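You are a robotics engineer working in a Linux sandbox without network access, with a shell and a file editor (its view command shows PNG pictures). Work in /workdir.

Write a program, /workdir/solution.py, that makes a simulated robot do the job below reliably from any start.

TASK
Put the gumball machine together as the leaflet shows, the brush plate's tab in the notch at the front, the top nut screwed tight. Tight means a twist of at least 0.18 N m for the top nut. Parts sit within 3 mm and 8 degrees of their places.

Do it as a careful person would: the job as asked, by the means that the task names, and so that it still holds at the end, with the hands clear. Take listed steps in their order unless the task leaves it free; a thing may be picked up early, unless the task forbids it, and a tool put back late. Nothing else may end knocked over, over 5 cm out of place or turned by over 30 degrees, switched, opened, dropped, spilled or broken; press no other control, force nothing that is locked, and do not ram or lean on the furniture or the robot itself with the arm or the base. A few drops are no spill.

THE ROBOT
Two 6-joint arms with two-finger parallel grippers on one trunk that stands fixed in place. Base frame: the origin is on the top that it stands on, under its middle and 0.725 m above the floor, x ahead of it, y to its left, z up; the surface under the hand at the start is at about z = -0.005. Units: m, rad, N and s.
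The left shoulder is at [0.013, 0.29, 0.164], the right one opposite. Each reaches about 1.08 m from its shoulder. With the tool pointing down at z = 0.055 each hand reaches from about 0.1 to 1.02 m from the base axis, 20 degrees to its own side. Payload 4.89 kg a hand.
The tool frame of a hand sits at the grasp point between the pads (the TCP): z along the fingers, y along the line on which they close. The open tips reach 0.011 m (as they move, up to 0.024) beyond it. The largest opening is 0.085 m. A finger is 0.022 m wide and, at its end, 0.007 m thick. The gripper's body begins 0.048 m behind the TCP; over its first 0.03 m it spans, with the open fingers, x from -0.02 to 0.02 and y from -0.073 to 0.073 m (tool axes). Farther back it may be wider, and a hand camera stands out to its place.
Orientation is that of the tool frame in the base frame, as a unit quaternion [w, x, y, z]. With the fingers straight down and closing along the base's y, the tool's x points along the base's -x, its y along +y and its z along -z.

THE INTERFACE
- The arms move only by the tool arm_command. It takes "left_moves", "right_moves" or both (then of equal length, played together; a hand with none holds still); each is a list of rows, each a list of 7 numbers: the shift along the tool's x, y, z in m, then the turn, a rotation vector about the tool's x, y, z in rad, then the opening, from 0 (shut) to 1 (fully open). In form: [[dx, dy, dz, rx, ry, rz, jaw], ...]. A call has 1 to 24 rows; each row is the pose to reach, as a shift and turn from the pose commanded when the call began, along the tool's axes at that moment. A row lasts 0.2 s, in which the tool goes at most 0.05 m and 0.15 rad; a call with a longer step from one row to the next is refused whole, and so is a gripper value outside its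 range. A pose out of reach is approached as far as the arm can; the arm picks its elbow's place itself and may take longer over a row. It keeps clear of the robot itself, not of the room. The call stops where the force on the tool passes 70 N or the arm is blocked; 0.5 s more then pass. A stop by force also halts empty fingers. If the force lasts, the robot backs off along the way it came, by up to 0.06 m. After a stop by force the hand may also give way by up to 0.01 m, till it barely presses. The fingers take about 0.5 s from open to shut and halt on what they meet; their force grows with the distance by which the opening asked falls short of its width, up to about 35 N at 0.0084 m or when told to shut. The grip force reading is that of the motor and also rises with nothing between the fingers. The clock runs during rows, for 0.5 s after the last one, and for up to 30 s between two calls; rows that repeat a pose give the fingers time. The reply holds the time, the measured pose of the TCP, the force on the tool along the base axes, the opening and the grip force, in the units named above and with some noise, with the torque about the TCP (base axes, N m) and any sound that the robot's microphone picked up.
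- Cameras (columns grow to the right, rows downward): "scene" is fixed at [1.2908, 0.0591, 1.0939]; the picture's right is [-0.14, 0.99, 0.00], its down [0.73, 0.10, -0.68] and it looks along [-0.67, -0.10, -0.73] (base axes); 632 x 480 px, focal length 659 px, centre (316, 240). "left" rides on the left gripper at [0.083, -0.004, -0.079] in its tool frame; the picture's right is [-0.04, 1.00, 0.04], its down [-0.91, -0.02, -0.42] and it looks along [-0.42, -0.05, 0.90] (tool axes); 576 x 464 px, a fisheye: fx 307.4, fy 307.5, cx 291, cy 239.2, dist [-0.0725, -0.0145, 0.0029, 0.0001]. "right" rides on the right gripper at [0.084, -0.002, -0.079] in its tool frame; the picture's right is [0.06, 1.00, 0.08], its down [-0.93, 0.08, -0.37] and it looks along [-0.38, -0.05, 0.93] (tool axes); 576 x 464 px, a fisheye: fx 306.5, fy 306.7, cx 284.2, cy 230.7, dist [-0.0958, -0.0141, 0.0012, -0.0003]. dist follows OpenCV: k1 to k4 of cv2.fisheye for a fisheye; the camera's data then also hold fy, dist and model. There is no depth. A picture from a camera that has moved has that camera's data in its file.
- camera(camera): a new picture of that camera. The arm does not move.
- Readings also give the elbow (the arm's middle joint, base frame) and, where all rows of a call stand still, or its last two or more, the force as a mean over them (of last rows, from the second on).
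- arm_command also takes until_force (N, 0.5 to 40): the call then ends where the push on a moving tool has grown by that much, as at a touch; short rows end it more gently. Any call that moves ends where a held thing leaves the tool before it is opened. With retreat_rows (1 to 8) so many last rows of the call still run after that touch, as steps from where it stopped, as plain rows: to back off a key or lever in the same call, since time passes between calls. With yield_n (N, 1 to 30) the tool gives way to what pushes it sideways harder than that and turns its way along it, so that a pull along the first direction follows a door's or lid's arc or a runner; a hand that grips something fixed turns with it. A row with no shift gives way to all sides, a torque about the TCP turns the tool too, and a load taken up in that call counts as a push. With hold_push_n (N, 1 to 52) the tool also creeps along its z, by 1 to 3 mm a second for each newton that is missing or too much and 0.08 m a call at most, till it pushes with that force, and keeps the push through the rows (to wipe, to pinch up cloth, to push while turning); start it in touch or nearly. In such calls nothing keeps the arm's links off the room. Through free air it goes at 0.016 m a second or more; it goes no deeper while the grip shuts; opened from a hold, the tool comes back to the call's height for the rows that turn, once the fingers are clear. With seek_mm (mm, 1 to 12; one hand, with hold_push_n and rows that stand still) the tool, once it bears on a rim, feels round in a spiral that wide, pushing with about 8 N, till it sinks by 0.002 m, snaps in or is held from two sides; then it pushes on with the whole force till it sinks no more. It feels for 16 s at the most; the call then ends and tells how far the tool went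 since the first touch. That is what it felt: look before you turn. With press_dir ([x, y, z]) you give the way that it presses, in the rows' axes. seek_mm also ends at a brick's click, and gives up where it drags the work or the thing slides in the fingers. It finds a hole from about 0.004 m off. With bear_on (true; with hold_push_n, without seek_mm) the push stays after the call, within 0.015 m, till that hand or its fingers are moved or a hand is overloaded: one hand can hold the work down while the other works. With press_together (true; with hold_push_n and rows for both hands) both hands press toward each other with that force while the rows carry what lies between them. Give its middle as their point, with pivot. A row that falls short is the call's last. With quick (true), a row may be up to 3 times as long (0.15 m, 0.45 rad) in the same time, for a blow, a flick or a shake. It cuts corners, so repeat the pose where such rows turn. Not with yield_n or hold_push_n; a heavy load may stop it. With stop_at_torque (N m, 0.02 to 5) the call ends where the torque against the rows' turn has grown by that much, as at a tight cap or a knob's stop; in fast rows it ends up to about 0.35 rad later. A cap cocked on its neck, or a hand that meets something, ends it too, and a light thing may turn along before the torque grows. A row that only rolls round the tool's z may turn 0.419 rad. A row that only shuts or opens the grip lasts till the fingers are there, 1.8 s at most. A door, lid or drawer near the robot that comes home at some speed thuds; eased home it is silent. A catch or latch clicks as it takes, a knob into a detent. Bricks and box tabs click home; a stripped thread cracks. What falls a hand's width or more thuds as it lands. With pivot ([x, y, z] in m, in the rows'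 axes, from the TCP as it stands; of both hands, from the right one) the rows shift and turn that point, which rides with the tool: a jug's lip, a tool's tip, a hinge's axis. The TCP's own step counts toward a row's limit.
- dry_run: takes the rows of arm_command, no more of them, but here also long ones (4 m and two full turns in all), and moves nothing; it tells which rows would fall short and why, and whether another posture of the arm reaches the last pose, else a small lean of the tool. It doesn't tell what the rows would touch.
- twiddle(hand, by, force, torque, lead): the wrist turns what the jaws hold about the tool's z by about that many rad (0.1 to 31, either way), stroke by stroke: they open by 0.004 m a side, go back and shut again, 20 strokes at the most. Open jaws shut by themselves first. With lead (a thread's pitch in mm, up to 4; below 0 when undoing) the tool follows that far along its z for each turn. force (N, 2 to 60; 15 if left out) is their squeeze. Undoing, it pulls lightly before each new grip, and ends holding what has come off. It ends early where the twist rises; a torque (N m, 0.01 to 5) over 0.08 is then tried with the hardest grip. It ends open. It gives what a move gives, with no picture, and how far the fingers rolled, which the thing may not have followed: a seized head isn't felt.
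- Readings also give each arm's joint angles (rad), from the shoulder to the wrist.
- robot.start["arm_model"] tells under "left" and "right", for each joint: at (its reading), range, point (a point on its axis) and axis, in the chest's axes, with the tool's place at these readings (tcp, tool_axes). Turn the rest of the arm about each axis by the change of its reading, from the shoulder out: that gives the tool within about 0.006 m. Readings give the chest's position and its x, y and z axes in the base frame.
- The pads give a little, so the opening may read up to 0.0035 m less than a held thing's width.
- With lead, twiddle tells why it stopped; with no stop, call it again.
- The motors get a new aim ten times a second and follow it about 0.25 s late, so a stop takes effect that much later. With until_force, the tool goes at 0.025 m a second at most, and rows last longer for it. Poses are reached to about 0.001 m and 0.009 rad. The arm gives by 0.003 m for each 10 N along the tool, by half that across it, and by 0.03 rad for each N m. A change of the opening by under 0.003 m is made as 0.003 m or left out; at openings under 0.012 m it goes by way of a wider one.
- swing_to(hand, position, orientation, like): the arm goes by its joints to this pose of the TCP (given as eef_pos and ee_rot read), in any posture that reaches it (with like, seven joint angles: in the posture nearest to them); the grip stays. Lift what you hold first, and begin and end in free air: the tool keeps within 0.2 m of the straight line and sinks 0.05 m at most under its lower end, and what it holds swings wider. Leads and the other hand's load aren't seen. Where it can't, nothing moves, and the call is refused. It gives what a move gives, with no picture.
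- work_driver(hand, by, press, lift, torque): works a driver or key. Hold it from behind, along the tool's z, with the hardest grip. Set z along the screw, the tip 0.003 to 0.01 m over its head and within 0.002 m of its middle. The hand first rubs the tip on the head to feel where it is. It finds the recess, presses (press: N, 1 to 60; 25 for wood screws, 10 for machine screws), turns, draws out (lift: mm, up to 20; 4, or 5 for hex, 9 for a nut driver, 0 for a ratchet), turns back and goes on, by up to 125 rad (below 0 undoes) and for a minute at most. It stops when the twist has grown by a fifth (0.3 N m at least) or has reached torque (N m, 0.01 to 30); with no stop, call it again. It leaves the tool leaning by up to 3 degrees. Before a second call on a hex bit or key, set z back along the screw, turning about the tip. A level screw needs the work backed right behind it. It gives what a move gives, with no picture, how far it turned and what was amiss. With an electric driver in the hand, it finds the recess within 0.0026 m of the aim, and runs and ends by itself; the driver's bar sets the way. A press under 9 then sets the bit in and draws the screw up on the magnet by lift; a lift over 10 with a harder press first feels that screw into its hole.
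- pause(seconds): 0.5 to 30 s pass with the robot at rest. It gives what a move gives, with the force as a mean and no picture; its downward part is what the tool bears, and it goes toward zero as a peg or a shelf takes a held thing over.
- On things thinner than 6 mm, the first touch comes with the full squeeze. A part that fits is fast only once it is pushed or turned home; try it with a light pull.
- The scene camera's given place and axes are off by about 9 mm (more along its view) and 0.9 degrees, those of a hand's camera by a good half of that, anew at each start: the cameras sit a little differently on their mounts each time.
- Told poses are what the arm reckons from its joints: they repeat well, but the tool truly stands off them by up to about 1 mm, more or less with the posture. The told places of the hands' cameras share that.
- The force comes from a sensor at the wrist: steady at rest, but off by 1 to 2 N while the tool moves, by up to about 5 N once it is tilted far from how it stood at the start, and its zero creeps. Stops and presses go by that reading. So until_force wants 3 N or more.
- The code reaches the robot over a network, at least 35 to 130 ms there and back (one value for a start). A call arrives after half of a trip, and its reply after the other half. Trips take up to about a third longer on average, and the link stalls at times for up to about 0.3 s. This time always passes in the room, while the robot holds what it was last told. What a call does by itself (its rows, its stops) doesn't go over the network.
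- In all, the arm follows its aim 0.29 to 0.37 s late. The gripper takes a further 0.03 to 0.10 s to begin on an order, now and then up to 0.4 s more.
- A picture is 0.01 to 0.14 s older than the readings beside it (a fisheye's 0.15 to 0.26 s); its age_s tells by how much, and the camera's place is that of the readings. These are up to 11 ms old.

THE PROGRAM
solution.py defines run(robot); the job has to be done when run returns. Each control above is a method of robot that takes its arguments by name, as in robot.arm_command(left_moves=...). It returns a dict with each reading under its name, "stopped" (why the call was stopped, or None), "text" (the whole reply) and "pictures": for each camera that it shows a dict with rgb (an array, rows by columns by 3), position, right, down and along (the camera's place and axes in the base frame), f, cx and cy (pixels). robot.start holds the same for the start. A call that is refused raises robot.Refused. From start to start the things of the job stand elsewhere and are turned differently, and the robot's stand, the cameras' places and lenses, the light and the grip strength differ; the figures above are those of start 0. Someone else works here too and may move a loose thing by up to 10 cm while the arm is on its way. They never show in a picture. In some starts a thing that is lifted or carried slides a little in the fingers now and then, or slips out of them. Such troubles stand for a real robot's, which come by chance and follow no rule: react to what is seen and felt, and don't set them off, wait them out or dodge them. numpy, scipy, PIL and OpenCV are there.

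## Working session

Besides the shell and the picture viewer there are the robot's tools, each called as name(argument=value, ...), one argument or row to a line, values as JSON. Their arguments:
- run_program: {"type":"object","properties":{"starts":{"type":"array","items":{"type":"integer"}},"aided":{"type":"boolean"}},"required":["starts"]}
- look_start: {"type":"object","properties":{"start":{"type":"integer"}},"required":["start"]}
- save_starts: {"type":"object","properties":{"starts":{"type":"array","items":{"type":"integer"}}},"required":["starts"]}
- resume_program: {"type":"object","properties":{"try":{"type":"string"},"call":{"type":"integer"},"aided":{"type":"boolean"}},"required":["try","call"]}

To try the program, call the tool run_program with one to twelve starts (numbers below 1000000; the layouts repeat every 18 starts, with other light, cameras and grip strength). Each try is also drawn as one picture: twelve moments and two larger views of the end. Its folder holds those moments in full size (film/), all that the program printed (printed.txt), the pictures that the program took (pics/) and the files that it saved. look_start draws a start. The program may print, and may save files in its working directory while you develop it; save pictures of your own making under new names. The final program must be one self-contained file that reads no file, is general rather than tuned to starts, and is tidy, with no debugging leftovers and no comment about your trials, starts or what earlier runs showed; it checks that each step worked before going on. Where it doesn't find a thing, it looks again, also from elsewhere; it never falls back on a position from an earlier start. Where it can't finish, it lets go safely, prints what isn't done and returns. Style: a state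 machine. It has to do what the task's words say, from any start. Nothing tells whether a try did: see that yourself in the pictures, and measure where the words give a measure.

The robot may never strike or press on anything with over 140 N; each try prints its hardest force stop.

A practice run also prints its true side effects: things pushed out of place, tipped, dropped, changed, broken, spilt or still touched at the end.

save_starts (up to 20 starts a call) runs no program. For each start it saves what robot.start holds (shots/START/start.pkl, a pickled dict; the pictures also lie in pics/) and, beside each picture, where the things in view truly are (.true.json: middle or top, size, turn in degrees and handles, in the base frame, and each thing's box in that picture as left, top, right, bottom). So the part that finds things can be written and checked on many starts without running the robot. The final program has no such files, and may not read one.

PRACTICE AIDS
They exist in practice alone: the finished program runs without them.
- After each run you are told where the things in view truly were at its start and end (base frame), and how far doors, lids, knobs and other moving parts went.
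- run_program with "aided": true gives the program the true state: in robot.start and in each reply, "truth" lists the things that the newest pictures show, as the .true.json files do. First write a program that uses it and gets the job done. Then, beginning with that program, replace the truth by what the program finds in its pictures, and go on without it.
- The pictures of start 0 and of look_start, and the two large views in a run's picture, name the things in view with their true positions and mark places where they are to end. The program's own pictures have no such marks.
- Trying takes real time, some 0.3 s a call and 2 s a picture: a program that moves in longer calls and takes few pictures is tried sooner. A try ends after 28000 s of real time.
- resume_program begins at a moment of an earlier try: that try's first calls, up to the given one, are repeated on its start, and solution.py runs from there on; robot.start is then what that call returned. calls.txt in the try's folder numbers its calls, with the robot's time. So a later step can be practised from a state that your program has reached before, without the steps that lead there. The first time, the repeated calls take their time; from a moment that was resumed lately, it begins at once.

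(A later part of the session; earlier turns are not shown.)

```bash
cd /workdir && sed -n 1,262p src/i_job.py
```

```text
# ---------------------------------------------------------------------------------------------
# The job
# ---------------------------------------------------------------------------------------------

class State(Enum):
    SURVEY = auto()     # find the base, the parts and the leaflets
    CHOOSE = auto()     # choose a hand and a grip for the next part
    SIGHT = auto()      # see just where the machine stands
    APPROACH = auto()   # go over the part and look at it again
    GRASP = auto()
    STAND_UP = auto()   # turn a part upright that had fallen over
    PINCH = auto()      # lift a part that lies upside down or hangs askew
    TOPPLE = auto()     # let it sink onto the table, right side up
    SET_DOWN = auto()   # put it on the table, to take it anew
    CARRY = auto()      # bring it over the rod
    AIM = auto()        # look at the part in the hand, and line it up with the rod
    LOWER = auto()      # feel the way down to its seat
    RELEASE = auto()
    PRESS = auto()      # push the gasket home
    SCREW = auto()      # start the nut on its thread
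    TIGHTEN = auto()
    INSPECT = auto()    # see that the part sits in its place
    NEXT = auto()       # go on to the next part
    RETRY = auto()      # lift the part off the machine, to aim anew
    RECOVER = auto()    # get the hand free after a step that failed
    SEEK = auto()       # find a part that was lost
    FINISH = auto()
    DONE = auto()


TOUCH = 4               # N; a touch that the force sensor tells from its noise
MOST_SETBACKS = 10      # for each part
MOST_ATTEMPTS = 20      # to take a part
THREAD_PITCH = 1.0      # mm
TORQUES = (0.28, 0.28, 0.28, 0.28, 0.25, 0.22, 0.22, 0.2, 0.19, 0.19)   # N m; weak fingers slip at the higher ones


def twist_reached(stopped, asked):
    """The torque that a twiddle came to, by why it stopped."""
    told = re.search(r"at about ([0-9.]+) N m", stopped)
    return float(told[1]) if told else asked * ("torque asked" in stopped)


class Job:
    """Each state is the method of that name; it returns the next state, or raises Trouble."""

    def __init__(self, robot):
        self.bench = Bench(robot)
        self.state, self.attempts, self.setbacks = State.SURVEY, 0, 0
        self.grip, self.failed = None, []   # the grip in use; those that came to nothing on this part
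        self.spot = None                    # where the part is to be set down; None: it goes on the machine
        self.way_back = None                # the spot and the yaw at which it was taken off the table
        self.topple_at = None               # the stance in which a pinched part touches the table
        self.lost_at = None
        self.felt_seat = False              # whether the hand has felt the part reach its seat
        self.fit_error = np.eye(4)          # of a free fit to the part in the hand

    def run(self):
        while self.state is not State.DONE:
            self.state = self.act()

    def act(self):
        try:
            return getattr(self, self.state.name.lower())()
        except (Trouble, ArithmeticError, LookupError, ValueError, cv2.error) as trouble:
            print(f"{self.state.name}: {trouble}")
            self.setbacks += 3 if self.state is State.SEEK else 1
            if self.setbacks > MOST_SETBACKS + 2 or self.grip is None:
                return State.FINISH
            self.failed.append(self.grip)
            return State.RETRY if self.state in (State.LOWER, State.SCREW) and self.setbacks % 2 else State.RECOVER

    @property
    def step(self):
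        return STEPS[len(self.bench.built)]

    @property
    def part(self):
        return self.step.part

    @property
    def hand(self):
        return self.grip.hand

    @property
    def base(self):
        return self.bench.things[BASE]

    def look(self):
        return self.bench.look(self.hand, close=True)

    def metres(self, size):
        return size * self.bench.scale * MM

    def height(self):
        """Where the held part's foot is on the machine."""
        return (self.hand.carried().position[2] - self.base.position[2]) / self.metres(1)

    def over_part(self, height):
        grip, middle = self.grip, self.bench.things[self.part].middle
        foot = middle + self.metres(grip.step.part.middle_height) * tool_axes(grip.pick_yaw, grip.tip)[:, 2]
        return grip.stance(foot + height * grip.way_out, grip.pick_yaw, self.bench.scale, grip.tip)

    def holding_at(self, height):
        """The tool's pose that holds the part upright over its goal, with its foot at this height."""
        goal, held = self.base.pose if self.spot is None else self.spot, self.hand.load.pose
        tool = frame(axes=tool_axes(self.grip.place_yaw, self.grip.lean))
        tool = turned(tool, tilt_of(tool @ held) * unit(np.cross((tool @ held)[:3, 2], UP)), np.zeros(3))
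        if self.part.period:
            likenesses = 360 / self.part.period
            tool = turned(tool, wrap(likenesses * (yaw_of(goal) - yaw_of(tool @ held))) / likenesses * UP, np.zeros(3))
        return shifted(tool, goal[:3, 3] + self.metres(height) * UP - (tool @ held)[:3, 3])

    def rise(self, **options):
        """Go straight up: off the table, or off the machine till all is over its rod; whether it was stopped."""
        hand = self.hand
        lowest = hand.carried().position if hand.load else apply(hand.pose(), (-PAD_HALF_WIDTH, 0, PAD_TIP))
        at_machine = length((lowest - self.base.position)[:2]) < 0.08
        way = self.bench.table + (self.metres(OVER_ROD) if at_machine else LOW if hand.load else 0.15) - lowest[2]
        return way > 0.002 and hand.move(shifted(hand.pose(), way * UP), rest=1, **options)

    def go_over_rod(self):
        above = self.grip.stance(self.base.point(OVER_ROD + 15), self.grip.place_yaw, self.bench.scale)
        self.bench.make_way(self.hand, [above])
        self.bench.travel(self.hand, above)

    # The part in the hand

    def free_fit(self, thing, view, pinch):
        """The held part, fitted with all the freedom that it has between the pads."""
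        ahead, across, along = self.hand.pose()[:3, :3].T
        turns = [0.05 * across, 0.02 * np.cross(across, UP), 0.1 * bool(self.part.period) * UP]
        for reach in (0.005, 0):
            thing = thing.fitted([view], may_move([0.005 * ahead, 0.0001 * across, 0.005 * along], turns), reach, pinch)
        return thing

    def grip_point(self):
        """The point at which the pads hold the part."""
        aside = self.grip.side * self.metres(self.step.aside) * self.hand.pose()[:3, 1]
        return self.hand.carried().point(self.step.low + 5) + aside

    def best_turned(self, thing, view):
        spins = np.arange(-21, 22, 3) * DEG if self.part.period else [0]
        guesses = [replace(thing, pose=thing.pose @ upright((0, 0, 0), spin)) for spin in spins]
        return guesses[np.argmax([guess.evidence(view) for guess in guesses] - 0.3 * np.abs(spins))]

    def check_hold(self):
        """See whether the part has slid in the fingers; the view that was taken for it."""
        hand, view, pinch = self.hand, self.look(), self.grip_point()
        was, across = hand.carried(), hand.pose()[:3, 1]
        guesses = [replace(was, pose=shifted(turned(was.pose, sag * DEG * across, pinch), -slide * UP))
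                   for slide in (0, 0.005, 0.011) for sag in (0, -8, 8)]
        slid = max((self.free_fit(self.best_turned(guess, view), view, pinch) for guess in guesses),
                   key=lambda thing: thing.agreement - 0.5 * tilt_of(inverse(was.pose) @ thing.pose))
        # One view tells the depth poorly, and the tilt of a flat part too: these change only on clear evidence.
        turns = [0.01 * bool(self.part.period) * UP]
        if self.part in (SLEEVE, GLOBE):
            turns = [0.01 * across, 0.01 * np.cross(across, UP)]
        freedom = may_move([0.0003 * across, 0.001 * np.cross(across, UP)], turns)
        thing, rolled = (guess.fitted([view], freedom, 0.001, pinch) for guess in (was, self.best_turned(was, view)))
        if rolled.evidence(view) > thing.evidence(view) + 0.06:
            thing = rolled
        least = 0.2 if self.part is GLOBE else 0.35
        if slid.agreement > max(least + 0.1, thing.agreement + 0.2):
            thing = replace(slid, pose=slid.pose @ self.fit_error).fitted([view], freedom, 0.001, pinch)
        elif thing.agreement < least:
            raise Trouble(f"the {self.part.name} does not show in the fingers")
        hand.load = replace(thing, pose=inverse(hand.pose()) @ thing.pose)
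        return view

    # From the table to the machine

    def survey(self):
        self.bench.survey()
        return State.CHOOSE

    def choose(self):
        self.attempts += 1
        if self.attempts > MOST_ATTEMPTS:
            return State.FINISH
        if self.bench.things[self.part].part in PINCHES:
            return State.PINCH
        plan = plan_righting if self.bench.things[self.part].part.tip else plan_carry
        self.grip, self.spot = plan(self.bench, self.step, self.failed)
        self.bench.handled.add(self.part)
        self.felt_seat = False
        return State.SIGHT if self.spot is None else State.APPROACH

    def approach(self):
        bench, hand, part = self.bench, self.hand, self.part
        goal = self.base.point(OVER_ROD) if self.spot is None else self.spot[:3, 3]
        bench.make_way(hand, [self.over_part(HOVER), self.over_part(0),
                              self.grip.stance(goal, self.grip.place_yaw, bench.scale)])
        hand.opening = MAX_OPENING
        if bench.on_machine(bench.things[part].position):
            bench.travel(hand, self.over_part((self.base.point(OVER_ROD) - bench.things[part].position)[2]))
            return State.GRASP
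        for height in (HOVER, 0.035):
            bench.travel(hand, self.over_part(height), [part])
            view, was = self.look(), bench.things[part]
            thing = was.fitted([view], on_the_level(was.part), 0.007)
            vague = was.part in (LYING_GLOBE, LYING_NUT)        # one view can't better what two have told of these
            if thing.agreement < (0.3 if vague else 0.45) or length(thing.middle - was.middle) > 0.008:
                print(f"the {part.name} is not where it was")
                bench.track_down(part, [view], np.append(was.middle[:2], bench.table))
                return State.CHOOSE
            if vague:
                break
            bench.things[part] = thing
            if bench.space(hand, [part]).clearance(self.over_part(0.035)) < 0.003:
                break
        return State.GRASP

    def take(self, stance, skew):
        """Bring the fingers round the part and shut them; held askew, it may be wider by skew."""
        hand, part, width = self.hand, self.part, self.metres(self.grip.step.width)
        hand.grip(width + skew + self.grip.step.spare * MM)
        goal = hand.arm.pose(stance)
        hand.move(shifted(goal, 0.025 * self.grip.way_out))
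        if hand.feel(goal[:3, 3] - hand.pose()[:3, 3], TOUCH):
            if length((hand.pose() - goal)[:3, 3]) > 0.003:
                raise Trouble(f"the fingers met something on their way to the {part.name}")
            hand.move(shifted(hand.pose(), 0.002 * self.grip.way_out))
        if not -0.0035 < hand.grip(0) - width < skew + 0.003 or hand.shut():
            raise Trouble(f"the fingers did not close on the {part.name}")
        thing = self.bench.things.pop(part)
        hand.load = replace(thing, pose=inverse(hand.pose()) @ thing.pose)

    def grasp(self):
        bench, hand, part, thing = self.bench, self.hand, self.part, self.bench.things[self.part]
        self.take(self.over_part(0), 0.006 * bool(self.grip.step.part.tip))
        if thing.part.tip:
            return State.STAND_UP
        view = self.look()
        thing = thing.fitted([view], on_the_level(part), 0.005)
        hand.load = replace(thing, pose=inverse(hand.pose()) @ thing.pose)
        self.fit_error = inverse(self.free_fit(thing, view, self.grip_point()).pose) @ thing.pose
        if not bench.on_machine(thing.position):
            self.way_back = thing.pose, self.grip.pick_yaw
        hand.move(shifted(hand.pose(), 0.015 * UP), 0.04)
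        self.rise()
        taken = hand.carried()
        self.check_hold()
        if length(hand.carried().middle - taken.middle) > 0.005:
            raise Trouble(f"the {part.name} has slid in the fingers")
        return State.CARRY if self.spot is None else State.SET_DOWN

    def stand_up(self):
        hand, grip = self.hand, self.grip
        turn, middle = -grip.tip * hand.pose()[:3, 1], hand.carried().middle
        grip.tip, self.way_back = 0.0, (self.spot, grip.place_yaw)
        foot = middle - self.metres(grip.step.part.middle_height) * UP
        hand.load = Thing(grip.step.part, inverse(turned(hand.pose(), turn, middle)) @ frame(foot), self.bench.scale)
        hand.move(shifted(hand.pose(), (self.bench.table + LOW - foot[2]) * UP), 0.05)
        poses = [turned(hand.pose(), share * turn, hand.carried().middle) for share in np.linspace(0, 1, 24)]
        if turn.any() and self.bench.space(hand).clearance([*map(hand.arm.stance_of, poses)]).min() > 0.003:
            hand.play(poses)
        return State.SET_DOWN

    def let_go(self):
```

```bash
cd /workdir && sed -n 266,297p runs/078_start674/calls.txt | cut -c1-250; sed -n "$(grep -n -- '--- 268 ' runs/078_start674/replies.txt | cut -d: -f1),\$p" runs/078_start674/replies.txt | grep -v "^right_[fmwg]\|chest\|right_ee_rot\|left_moment\|left_grasp\|elbow" | cut -c1-200 | head -150
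```

```text
266 568.8 s arm_command
267 568.9 s camera
268 574.3 s arm_command
269 578.1 s arm_command
270 578.2 s camera
271 579.9 s arm_command
272 582.4 s arm_command
273 583.3 s arm_command
274 584.9 s arm_command
275 587.4 s arm_command
276 589.1 s arm_command
277 590.2 s arm_command
278 591.3 s arm_command
279 592.8 s arm_command
280 597.9 s arm_command
--- 268 arm_command {}
time: 574.3
left_eef_pos: [0.5261, 0.3682, 0.3004]
left_ee_rot: [-0.219, 0.585, 0.762, 0.168]
left_force: [-0.5, -0.5, -2.1]
left_width: 0.0097
left_joint angles: [0.082, 0.065, 0.0, 1.665, 1.522, 2.094, -1.171]
right_eef_pos: [0.0776, -0.1797, 0.4189]
right_joint angles: [0.906, -0.653, 0.0, 1.805, 1.152, 1.569, 1.649]
left joints allow a turn about the tool's z of: [1.745, -4.189]
--- 269 arm_command {}
time: 578.1
left_eef_pos: [0.5288, 0.367, 0.0451]
left_ee_rot: [-0.219, 0.585, 0.762, 0.168]
left_force: [-0.4, -0.2, -1.9]
left_mean force: [-0.46, -0.15, -1.75]
left_width: 0.0097
left_joint angles: [0.086, 0.368, 0.0, 2.033, 2.192, 2.094, -1.168]
right_eef_pos: [0.0776, -0.1797, 0.4189]
right_joint angles: [0.906, -0.653, 0.0, 1.805, 1.152, 1.569, 1.649]
left joints allow a turn about the tool's z of: [1.745, -4.189]
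--- 270 camera {'camera': 'left'}
taken
--- 271 arm_command {}
time: 579.9
left_eef_pos: [0.529, 0.366, 0.0356]
left_ee_rot: [-0.286, 0.604, 0.739, 0.083]
left_force: [-1.0, -1.2, -2.0]
left_width: 0.0097
left_joint angles: [0.059, 0.447, 0.0, 1.897, 1.939, 2.035, -1.213]
right_eef_pos: [0.0776, -0.1797, 0.4189]
right_joint angles: [0.906, -0.653, 0.0, 1.805, 1.152, 1.569, 1.649]
left joints allow a turn about the tool's z of: [1.745, -4.189]
--- 272 arm_command {'until_force': 4}
time: 582.4
left_eef_pos: [0.5288, 0.366, 0.0179]
left_ee_rot: [-0.286, 0.604, 0.739, 0.084]
left_force: [-0.2, -0.6, -1.0]
left_width: 0.0097
left_joint angles: [0.061, 0.476, 0.0, 1.909, 1.983, 2.035, -1.213]
right_eef_pos: [0.0776, -0.1797, 0.4189]
right_joint angles: [0.906, -0.653, 0.0, 1.805, 1.152, 1.569, 1.649]
left joints allow a turn about the tool's z of: [1.745, -4.189]
stopped in row 10 (left hand): the force on the tool changed by as much as was asked; the commanded pose now lies on the row's line, as far along as the tool got
--- 273 arm_command {}
time: 583.3
left_eef_pos: [0.5288, 0.366, 0.018]
left_ee_rot: [-0.286, 0.604, 0.739, 0.084]
left_force: [-0.2, -0.7, -1.3]
left_width: 0.0097
left_joint angles: [0.061, 0.476, 0.0, 1.909, 1.983, 2.035, -1.213]
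right_eef_pos: [0.0775, -0.1797, 0.4189]
right_joint angles: [0.906, -0.653, 0.0, 1.805, 1.152, 1.569, 1.649]
left joints allow a turn about the tool's z of: [1.745, -4.189]
--- 274 arm_command {}
time: 584.9
left_eef_pos: [0.5291, 0.3661, 0.019]
left_ee_rot: [-0.287, 0.604, 0.739, 0.083]
left_force: [-1.1, -0.8, 0.3]
left_mean force: [-0.84, -0.72, 0.02]
left_width: 0.0203
left_joint angles: [0.061, 0.476, 0.0, 1.908, 1.979, 2.035, -1.213]
right_eef_pos: [0.0775, -0.1797, 0.4189]
right_joint angles: [0.906, -0.653, 0.0, 1.805, 1.152, 1.569, 1.649]
left joints allow a turn about the tool's z of: [1.745, -4.189]
--- 275 arm_command {}
time: 587.4
left_eef_pos: [0.5291, 0.3669, 0.1628]
left_ee_rot: [-0.285, 0.604, 0.739, 0.083]
left_force: [-0.1, -0.3, -2.3]
left_width: 0.0203
left_joint angles: [0.059, 0.267, 0.0, 1.761, 1.627, 2.035, -1.215]
right_eef_pos: [0.0775, -0.1797, 0.4189]
right_joint angles: [0.906, -0.653, 0.0, 1.805, 1.152, 1.569, 1.649]
left joints allow a turn about the tool's z of: [1.745, -4.189]
--- 280 arm_command {}
time: 589.1
left_eef_pos: [0.5291, 0.3666, 0.1636]
left_ee_rot: [-0.286, 0.604, 0.739, 0.084]
left_force: [-0.3, -0.6, -2.3]
left_width: 0.0203
left_joint angles: [0.059, 0.267, 0.0, 1.759, 1.623, 2.035, -1.215]
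right_eef_pos: [0.0776, -0.1797, 0.4189]
right_joint angles: [0.906, -0.653, 0.0, 1.805, 1.152, 1.569, 1.649]
left joints allow a turn about the tool's z of: [1.745, -4.189]
--- 281 arm_command {}
time: 590.2
left_eef_pos: [0.5292, 0.3666, 0.1636]
left_ee_rot: [-0.286, 0.604, 0.739, 0.084]
left_force: [-0.1, -0.5, -2.5]
left_mean force: [-0.14, -0.67, -2.47]
left_width: 0.0203
left_joint angles: [0.059, 0.267, 0.0, 1.759, 1.623, 2.035, -1.215]
right_eef_pos: [0.0775, -0.1797, 0.4189]
right_joint angles: [0.906, -0.653, 0.0, 1.805, 1.152, 1.569, 1.649]
left joints allow a turn about the tool's z of: [1.745, -4.189]
--- 282 arm_command {}
time: 591.3
left_eef_pos: [0.5293, 0.3666, 0.1933]
left_ee_rot: [-0.286, 0.604, 0.739, 0.083]
left_force: [-0.5, 0.1, -2.8]
left_width: 0.0203
left_joint angles: [0.059, 0.237, 0.0, 1.714, 1.55, 2.035, -1.215]
right_eef_pos: [0.0776, -0.1797, 0.4189]
right_joint angles: [0.906, -0.653, 0.0, 1.805, 1.152, 1.569, 1.648]
left joints allow a turn about the tool's z of: [1.745, -4.189]
--- 283 arm_command {}
time: 592.8
left_eef_pos: [0.5293, 0.3667, 0.1932]
left_ee_rot: [-0.286, 0.604, 0.739, 0.084]
left_force: [-0.3, 0.1, -2.9]
left_mean force: [-0.34, 0.12, -2.77]
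left_width: 0.0851
left_joint angles: [0.059, 0.239, 0.0, 1.712, 1.55, 2.035, -1.215]
right_eef_pos: [0.0775, -0.1797, 0.4189]
right_joint angles: [0.906, -0.653, 0.0, 1.805, 1.152, 1.569, 1.649]
left joints allow a turn about the tool's z of: [1.745, -4.189]
--- 297 arm_command {}
time: 597.9
left_eef_pos: [0.5293, 0.3667, 0.1932]
left_ee_rot: [-0.286, 0.604, 0.739, 0.084]
left_force: [-0.6, 0.0, -2.7]
left_mean force: [-0.39, 0.12, -2.82]
left_width: 0.0851
left_joint angles: [0.059, 0.239, 0.0, 1.712, 1.55, 2.035, -1.215]
right_eef_pos: [0.1709, -0.0619, 0.4184]
right_joint angles: [0.904, -0.314, 0.0, 1.648, 1.333, 1.569, 1.646]
right joints allow a turn about the tool's z of: [1.396, -4.712]
```

```bash
cd /workdir && cat dev/pics.py; rm -f /tmp/v.png; python dev/pics.py 078_start674 56 57 61 64
```

```text
exec(open('/workdir/dev/off.py').read())
exec(open('/workdir/dev/wrap.py').read())
def pic(run,i): return undump(glob.glob(f'/workdir/runs/{run}*/pic{i:03d}.pkl')[0])
def held(p): return replace(p['held'],pose=p['tool']@p['held'].pose)
def show(run,I,cols=3,scale=.8): mont([pic(run,i)['view'].rgb for i in I],cols,scale=scale)
if len(sys.argv)>2 and sys.argv[0].endswith('pics.py'):
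    if os.path.exists('/tmp/v.png'): os.remove('/tmp/v.png')
    show(sys.argv[1],[int(a) for a in sys.argv[2:]])
def state(run,c):
    j=undump(glob.glob(f'/workdir/runs/{run}*/state{c}.pkl')[0])[0]
    for f in glob.glob(f'/workdir/runs/{run}*/overview.pkl')[:bool(c)]: j.bench.overview=undump(f)
    return j
def sideview(p,h=(60,110),r=70,res=.2,g=5,c=None):
    v=p['view'];b=p['things'][BASE];s=p['scale'];c=b.position if c is None else c;a=azimuth(v.eye-c)
    return plane(dict(rgb=v.rgb),c,s*heading(a+np.pi/2),s*UP,(-r,r),h,res,.8,g,v.pixels)
def job_after_survey(run):
    j=state(run,0);b=j.bench;P=[];i=0
    while True:
        try: p=pic(run,i)
        except IndexError: return None
        if p['state']!='SURVEY': break
        P.append(p);i+=1
    f=glob.glob(f'/workdir/runs/{run}*')[0]+'/survey.pkl'
    if os.path.exists(f): L,b.leaflets=undump(f)
    else:
        L={}
        for h in b.hands:
            own=[q['view'] for q in P[:10] if q['side']==h.side];L[h.side]=own[0].lens
            for v in own: v.lens=own[0].lens
            calibrate_aim(own);calibrate_place(own,h.mount,h.read('width'));calibrate_colour(own)
        for q in P[10:]+[p]: L[q['side']]=q['view'].lens
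    for q in P: q['view'].lens=L[q['side']];q['view'].clear=q['view'].unblocked()
    b.overview=[q['view'] for q in P];b.things,b.scale,b.table=p['things'],p['scale'],p['table'];b.link.readings=P[-1]['readings'];b.handled=set()
    if not os.path.exists(f): b.leaflets=[replace(l,table=b.table) for l in find_leaflets(b.overview[:10],FEET)];dump((L,b.leaflets),f)
    return j
RUNS18=["042_start126",'037_start37','042_start128','037_start39','041_start58','042_start131','037_start42']+['041_start%d'%i for i in (79,80,81,82)]+['042_start137']+['041_start%d'%i for i in range(84,90)]
FEET=np.array([(.06,.42,.03),(.06,-.42,.03)])
```

View /tmp/v.png

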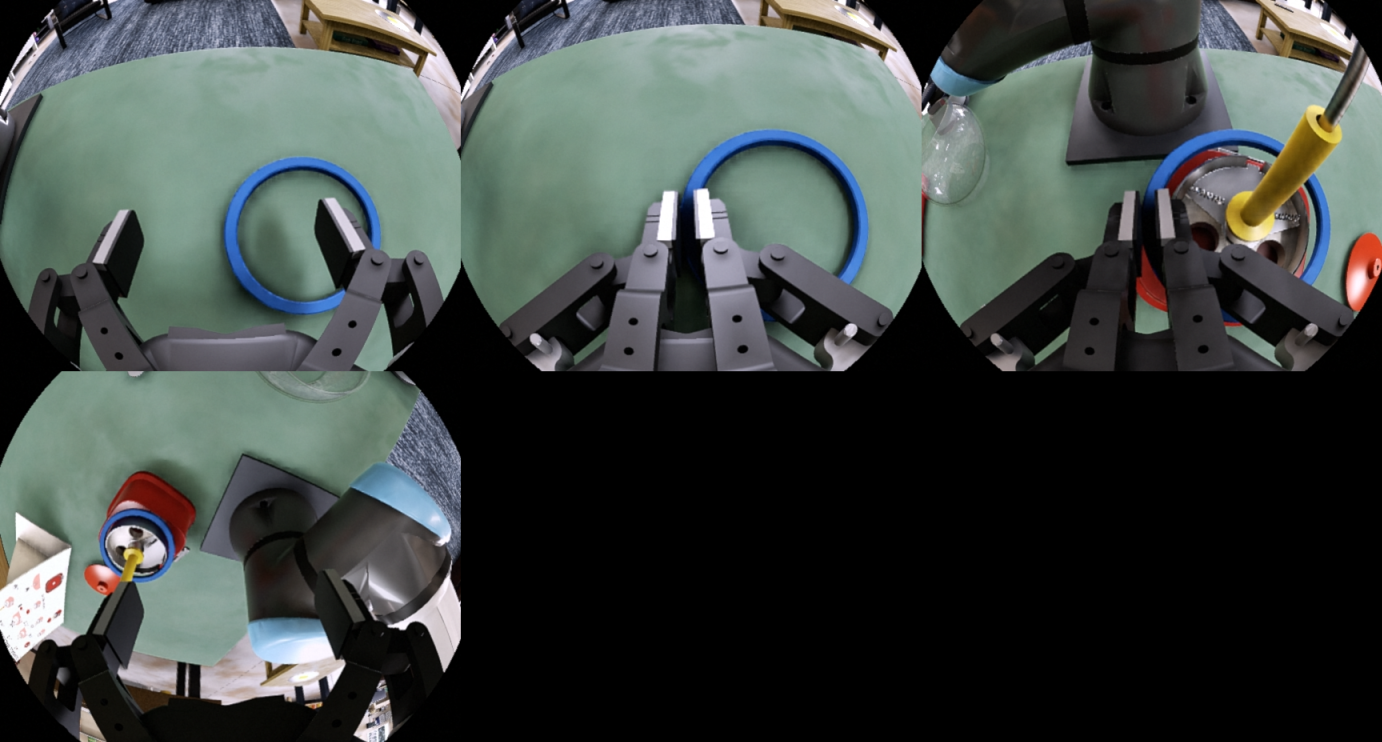

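```bash
cd /workdir && cat src/e_parts.py
```

```text
# ---------------------------------------------------------------------------------------------
# The parts' outlines, and their fit to pictures
#
# Sizes here are in mm, for a machine of scale 1; the true scale is found at each start. A part's
# frame lies on its axis at its foot, with z up and x toward the front (notch, tab).
# ---------------------------------------------------------------------------------------------

def circle(radius, squareness=2):
    """A contour round the axis; a radius below zero makes it that of a hole."""
    ring = heading(np.sign(radius) * np.linspace(0, 2 * np.pi, int(np.clip(abs(radius) * 2.5, 25, 73))))[:, :2]
    return abs(radius) * ring / np.linalg.norm(ring, squareness, axis=1, keepdims=True)


def polyline(*corners, step=3):
    legs = [np.linspace(first, last, int(length(np.subtract(last, first)) / step) + 2)[:-1]
            for first, last in zip(corners, corners[1:])]
    return np.concatenate(legs + [corners[-1:]])


def arc(radius, first, last):
    return radius * heading(np.linspace(first, last, int((last - first) / 4) + 2) * DEG)[:, :2]


def at_height(contour, height):
    return np.column_stack([contour, np.full(len(contour), height)])


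@dataclass
class Rim:
    """A level edge, by its contour with the material on the left."""
    contour: np.ndarray
    height: float
    shade: tuple

    def edges(self, eye):
        corners = MM * at_height(self.contour, self.height)
        along = unit(np.diff(corners, axis=0))
        return Edges((corners[1:] + corners[:-1]) / 2, along, np.cross(along, UP), self.shade)

    def support(self, normals):
        """Where planes with these normals touch the rim, if it is round."""
        radius = length(self.contour[0]) * np.sign(self.contour[1, 1])
        return MM * (radius * unit(normals * [1, 1, 0]) + self.height * UP)


@dataclass
class Lip(Rim):
    """The rim at the upper (end 1) or lower (end -1) end of a glass tube, where it borders on less glass."""
    end: int

    def edges(self, eye):
        edges = super().edges(eye)
        sight = eye - edges.points
        return edges[self.end * sight[:, 2] * np.sum(sight * edges.outward, -1) < 0]


@dataclass
class Shaft:
    """The two flanks of a cylinder on the axis."""
    radius: float
    bottom: float
    top: float
    shade: tuple

    def edges(self, eye):
        count = int((self.top - self.bottom) * length(unit(eye - self.top * MM * UP)[:2]) / 2)
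        spread = np.arccos(min(self.radius * MM / (length(eye[:2]) + 1e-9), 1))
        return joined([straight_edge(MM * (self.radius * side + self.bottom * UP),
                                     MM * (self.radius * side + self.top * UP), side, self.shade, count)
                       for side in heading(azimuth(eye) + np.array([-spread, spread]))])


@dataclass
class Gleam(Shaft):
    """The patch on a lying chrome cylinder that mirrors the room and not the table; top is its free end."""
    spread: float

    def edges(self, eye):
        sides = -heading(azimuth(-eye) / 2 + np.linspace(-1, 1, int(self.radius * self.spread)) * self.spread)
        ends, around = MM * (self.radius * sides + np.outer((self.bottom, self.top), UP)[:, None]), np.cross(UP, sides)
        return joined([Edges(ends[1], around, np.sign(self.top - self.bottom) * UP, self.shade),
                       straight_edge(*ends[:, 0], -around[0], self.shade, 6),
                       straight_edge(*ends[:, -1], around[-1], self.shade, 6)])


@dataclass
class Hull:
    """The silhouette of a convex body, by its corners."""
    corners: np.ndarray
    shade: tuple
    step: float = 5

    def edges(self, eye):
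        corners = MM * self.corners
        axes = np.linalg.svd((corners.mean(0) - eye)[None])[2]
        rays = (corners - eye) @ axes.T
        order = cv2.convexHull(np.float32(rays[:, 1:] / rays[:, :1]), returnPoints=False)[:, 0]
        sides = corners[np.roll(order, -1)] - corners[order]
        ends = np.cumsum(length(sides))
        way = np.arange(0, ends[-1], self.step * MM)
        side = np.searchsorted(ends, way)
        along = unit(sides[side])
        points = (corners[order] + sides)[side] - (ends[side] - way)[:, None] * along
        outward = np.cross(along, unit(points - eye))
        return Edges(points, along, outward * np.sign(outward @ (eye - corners.mean(0)))[:, None], self.shade)


@dataclass
class Ball:
    """A sphere on the axis, of which only a belt is there."""
    radius: float
    middle: float
    belt: float
    shade: tuple

    def edges(self, eye):
        centre, radius = self.middle * MM * UP, self.radius * MM
        toward, share = unit(eye - centre), min(radius / length(eye - centre), 1)
        ring = heading(all_round(120))[:, :2] @ np.linalg.svd(toward[None])[2][1:]
        outward = share * toward + np.sqrt(1 - share ** 2) * ring
        edges = Edges(centre + radius * outward, np.cross(toward, ring), outward, self.shade)
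        return edges[np.abs(outward[:, 2]) * self.radius < self.belt / 2]

    def support(self, normals):
        return MM * (self.middle * UP + self.radius * normals)


@dataclass(eq=False)
class Part:
    """A part's looks.

    mark is the round feature by which it is found; column (radius, top) hides the features behind it;
    it looks the same every period degrees (0: it is round); opaque lists prisms that can't be seen
    through; details are features that show only from close by. A part that has fallen over has looks
    of its own: its axis then leans by tip degrees, its middle is at the height lying, and its mark
    tells its place only within play. One that stands on its hub, or hangs on something, may droop to
    any side by so many degrees.
    """
    name: str
    radius: float
    height: float
    features: list
    mark: object
    column: tuple = (0, 0)
    period: int = 0
    opaque: list = ()
    details: list = ()
    tip: float = 0.0
    lying: float = 0.0
    play: float = 0.0
    droop: float = 0.0

    @property
    def middle_height(self):
        return self.lying or self.height / 2

    def edges(self, eye):
        close = length(eye - self.height * MM * UP) < 0.21
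        edges = joined([feature.edges(eye) for feature in [*self.features, *self.details * int(close)]])
        (radius, top), sight = np.array(self.column) * MM, eye - edges.points
        nearest = -np.sum(edges.points[:, :2] * sight[:, :2], -1) / (length(sight[:, :2]) ** 2 + 1e-12)
        share = np.minimum(nearest, (top - edges.points[:, 2]) / np.maximum(sight[:, 2], 1e-6))
        behind = (share > 0) & (length((edges.points + share[:, None] * sight)[:, :2]) < radius)
        return edges[~behind | (length(edges.points[:, :2]) < radius + 0.5 * MM)]


def drum(radius, bottom, top, shade, step):
    return Hull(np.concatenate([at_height(circle(radius), height) for height in (bottom, top)]), shade, step)


def marked(name, radius, height, features, **more):
    return Part(name, radius, height, features, features[0], **more)


def wheel_face(height):
    holes = [circle(-10.6) + 26.3 * out[:2] for out in heading(all_round(3))]
    return [Rim(contour, height, WHITE) for contour in [circle(41.3), *holes]]


def plate_face(height):
    tab = polyline((41.5, -4.5), (45.2, -4.5), (45.2, 4.5), (41.5, 4.5), step=1.5)
    sides = polyline((10.6, 39.8), (-2.5, 13.5), step=2), polyline((-2.5, -13.5), (10.6, -39.8), step=2)
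    return [Rim(contour, height, ANY) for contour in [arc(41.2, -73, -8), arc(41.2, 8, 73), tab, *sides]]


WHEEL = marked("candy wheel", 41.3, 27.2, [*wheel_face(11.3), Rim(circle(-3.3), 27.2, BRIGHT)], period=120,
               opaque=[(circle(43)[::3], 0, 12)])
PLATE = Part("brush plate", 45.3, 16.9,
             [Rim(circle(-8.25), 16.9, BRIGHT), Rim(circle(12), 16.9, ANY), *plate_face(1.8)],
             Rim(circle(41.2), 1.8, NOT_GREEN), column=(12.2, 16.9), period=360,
             opaque=[(np.concatenate([arc(47, -78, 78)[::3], circle(14)[::3]]), 0, 4), (circle(13.5), 0, 17)])
SLEEVE = marked("rod sleeve", 14.3, 80, [
    Rim(circle(14.3), 3.4, YELLOW), Shaft(7.15, 15, 80, YELLOW), Rim(circle(7.15), 80, YELLOW),
    Rim(circle(-3.15), 80, BRIGHT)], column=(7.5, 80), opaque=[(circle(16), 0, 4), (circle(8.5), 0, 80)])
GASKET = marked("gasket", 54.4, 7.4, [Rim(circle(54.4), 6.6, BLUE), Rim(circle(-46.2), 6.6, BLUE)],
                opaque=[(np.concatenate([circle(56)[at:at + 7:3], circle(45)[at:at + 7:3]]), 0, 7.4)
                        for at in range(0, 72, 6)])
GLOBE = Part("globe", 67, 115, [Ball(63.9, 57.6, 84, DARK_LINE)], Ball(66.7, 57.6, 84, SHADOW),
             details=[Rim(circle(-46.5), 115, NOT_GREEN), Rim(circle(49.8), 115, NOT_GREEN),
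                      Rim(circle(47.5), 6.5, DARK_LINE)])
LID = marked("lid", 52.7, 31, [Rim(circle(52.7), 9, RED), Rim(circle(-3.2), 31, BRIGHT)],
             opaque=[(circle(54.5)[::3], 4, 10)])
NUT = Part("top nut", 12, 23.6, [Rim(circle(11.05), 23.5, ANY)], Rim(circle(11.05), 23.5, NOT_GREEN),
           opaque=[(circle(13), 0, 24)])
BODY = np.concatenate([at_height(circle(65.6, 3.8), 1), at_height(circle(65.6, 3.8), 8),
                       at_height(circle(58.3, 4.1), 68.3)])
BASE = Part("base", 82, 227, [Rim(circle(43.95), 93.3, PALE_LINE), Shaft(2.8, 150, 227, ANY),
                              Rim(circle(2.45), 226.5, ANY), Hull(BODY, RED)], Rim(circle(42.3), 93.3, RED), period=90)

LYING_GLOBE = Part("globe", 76, 115,
                   GLOBE.features + [Lip(circle(49.5), 57.6 + 57.1 * end, GLASS, end) for end in (1, -1)],
                   Ball(66.7, 66.7, 84, SHADOW), period=180, tip=90, lying=66.7)
LYING_SLEEVE = Part("rod sleeve", 43, 80, [drum(7.15, 3.4, 80, YELLOW, 4), drum(14.3, 0, 3.4, YELLOW, 2)],
                    Ball(7.15, 10.8, 14, YELLOW), period=360, tip=95.3, lying=10.8, play=33)
LYING_NUT = Part("top nut", 17, 23.6, [Gleam(11.5, 11, 23.6, NOT_GREEN, 1.2), Gleam(7.4, 11, 0, NOT_GREEN, 0.75)],
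                 Ball(10, 12, 20, NOT_GREEN), period=360, tip=90, lying=12)
UPTURNED_NUT = Part("top nut", 12, 23.6, [Rim(circle(7.4), 0, ANY), Rim(circle(-3), 0, BRIGHT)],
                    Rim(circle(11.3), 12.6, NOT_GREEN), tip=180, lying=11.8)
UPTURNED_WHEEL = Part("candy wheel", 41.3, 27.2, [*wheel_face(0), Rim(circle(-3.3), 0, BRIGHT)],
                      Rim(circle(40.5), 25, WHITE), period=120, tip=180, lying=14.5, droop=24)
UPTURNED_PLATE = Part("brush plate", 45.3, 16.9,
                      [Rim(circle(-8.25), 0, BRIGHT), Rim(arc(12, 115, 245), 0, ANY), *plate_face(0.5)],
                      Rim(circle(40), 7, NOT_GREEN), period=360, tip=158, lying=12.7, play=6)
UPTURNED_LID = Part("lid", 52.7, 31, [Rim(circle(52.7), 6, RED)], Rim(circle(52.7), 25, RED), tip=180)
HANGING_GASKET = replace(GASKET, droop=90)
FALLEN = {WHEEL: [UPTURNED_WHEEL], PLATE: [UPTURNED_PLATE], SLEEVE: [LYING_SLEEVE], GASKET: [HANGING_GASKET],
          GLOBE: [LYING_GLOBE], LID: [UPTURNED_LID], NUT: [LYING_NUT, UPTURNED_NUT]}


def may_move(shifts=(), turns=(), growth=0.0):
    """The freedom of a fit, from vectors along which the thing may shift and about which it may turn."""
    return np.array([(*shift, 0, 0, 0, 0) for shift in shifts] + [(0, 0, 0, *turn, 0) for turn in turns]
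                    + [(0, 0, 0, 0, 0, 0, growth)])


def on_the_level(part, rise=0.0, growth=0.0):
    """The freedom of a part that rests on something level."""
    rocks = part is LYING_GLOBE or part.droop > 0
    return may_move(np.diag([0.01, 0.01, rise]), 0.2 * np.diag([rocks, rocks, bool(part.period)]), growth)


@dataclass
class Thing:
    """A part somewhere. seen tells how many of its outlines were in sight, agreement their share on edges."""
    part: Part
    pose: np.ndarray
    scale: float
    seen: float = 0.0
    agreement: float = 0.0

    @property
    def position(self):
        return self.pose[:3, 3]

    @property
    def sized(self):
        return self.pose @ np.diag([self.scale] * 3 + [1])

    @property
    def middle(self):
        return self.point(self.part.height / 2)

    def point(self, height):
        return apply(self.sized, height * MM * UP)

    def balls(self):
        """Balls (x, y, z, radius) that cover it."""
        radius, half = self.part.radius, self.part.height / 2
        size = max(min(radius, half), 15)
        centres = (max(half, size) * UP + max(radius - size, 0) * heading(all_round(8))
                   + max(half - size, 0) * np.outer(np.linspace(-1, 1, 8), UP))
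        return at_height(apply(self.sized, MM * centres), 1.2 * size * self.scale * MM)

    def post(self):
        """An upright cylinder (x, y, radius, top) that covers it."""
        x, y, z = self.middle
        return x, y, self.part.radius * self.scale * MM, z + self.part.middle_height * self.scale * MM

    def solids(self):
        """Corners of convex bodies that cover what can't be seen through."""
        return [apply(self.sized, MM * np.concatenate([at_height(contour, height) for height in heights]))
                for contour, *heights in self.part.opaque]

    def outline(self, view):
        """The edges that a view can show of it, with their pixels and normals, and their share of all."""
        edges = self.part.edges(apply(inverse(self.pose), view.eye) / self.scale)
        pixels, normals = edges.seen(view, self.sized)
        clear = sample(view.clear, pixels, cv2.INTER_NEAREST) > 0
        return edges[clear], pixels[clear], normals[clear], clear.mean()

    def promise(self, views, reach):
        """How much of an edge its outline finds when it is shifted within reach."""
        total = 0.0
        for view in views:
            edges, pixels, normals, share = self.outline(view)
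            if share > 0.3:
                pixels += best_shift(view, pixels, normals, edges.shades, self.in_pixels(view, reach))
                total += np.sqrt(np.clip(edge_strength(view, pixels, normals, edges.shades), 0, 40)).mean()
        return total

    def evidence(self, view):
        """Its promise beyond chance, weighed by how much of it is in sight: hidden edges prove nothing."""
        return (self.promise([view], 0.001) - 2) * self.outline(view)[3]

    def in_pixels(self, view, size):
        return np.ceil(size * view.lens.focal[0] / length(view.eye - self.middle))

    def judged(self, views):
        """The thing with its agreement: edges count where they lie on the outline and run along it."""
        seen = agreed = 0.0
        for view in views:
            edges, pixels, normals, share = self.outline(view)
            if share > 0.3:
                found, strength = nearest_edges(view, pixels, normals, edges.shades, 1.5)
                across = np.abs(edge_strength(view, found, normals @ QUARTER_TURN, edges.shades))
                seen += share
                agreed += share * np.mean(np.clip((strength - 1.5 * across - 1) / 3, 0, 1))
        return replace(self, seen=seen, agreement=agreed / (seen + 1e-9))

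    def fitted(self, views, freedom, reach, pivot=None):
        """The thing moved onto the edges that the views show within reach of its outline.

        Each row of freedom is a way in which it may move, and about how far: a shift (3 numbers),
        a turn about the pivot (3) and a growth (1).
        """
        pivot = frame(self.middle if pivot is None else pivot)
        freedom = freedom[length(freedom) > 0]
        free = unit(freedom)

        def moved(values):
            change = values @ free
            return replace(self, pose=pivot @ small_pose(change) @ inverse(pivot) @ self.pose,
                           scale=self.scale + change[6])

        def misses(values):
            sized = moved(values).sized
            return np.concatenate([np.sum((view.pixels(apply(sized, points)) - found) * normals, -1)
                                   for view, points, found, normals in matches] + [[]])

        values = np.zeros(len(free))
        for leap, step, tolerance in ((reach, 3, 2.0), (0, 3, 1.0), (0, 2, 0.6), (0, 2, 0.4)):
            thing, matches = moved(values), []
            for view in views:
                edges, pixels, normals, share = thing.outline(view)
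                if share > 0.3:
                    if leap:
                        pixels += best_shift(view, pixels, normals, edges.shades, thing.in_pixels(view, leap))
                    found, strength = nearest_edges(view, pixels, normals, edges.shades, step)
                    matches.append((view, *(array[strength > 2] for array in (edges.points, found, normals))))
            values = least_squares(misses, values, length(freedom), tolerance, 2)
        return moved(values).judged(views)


def likeliest(guesses, views, reach):
    return max(guesses, key=lambda guess: guess.promise(views, reach))
```

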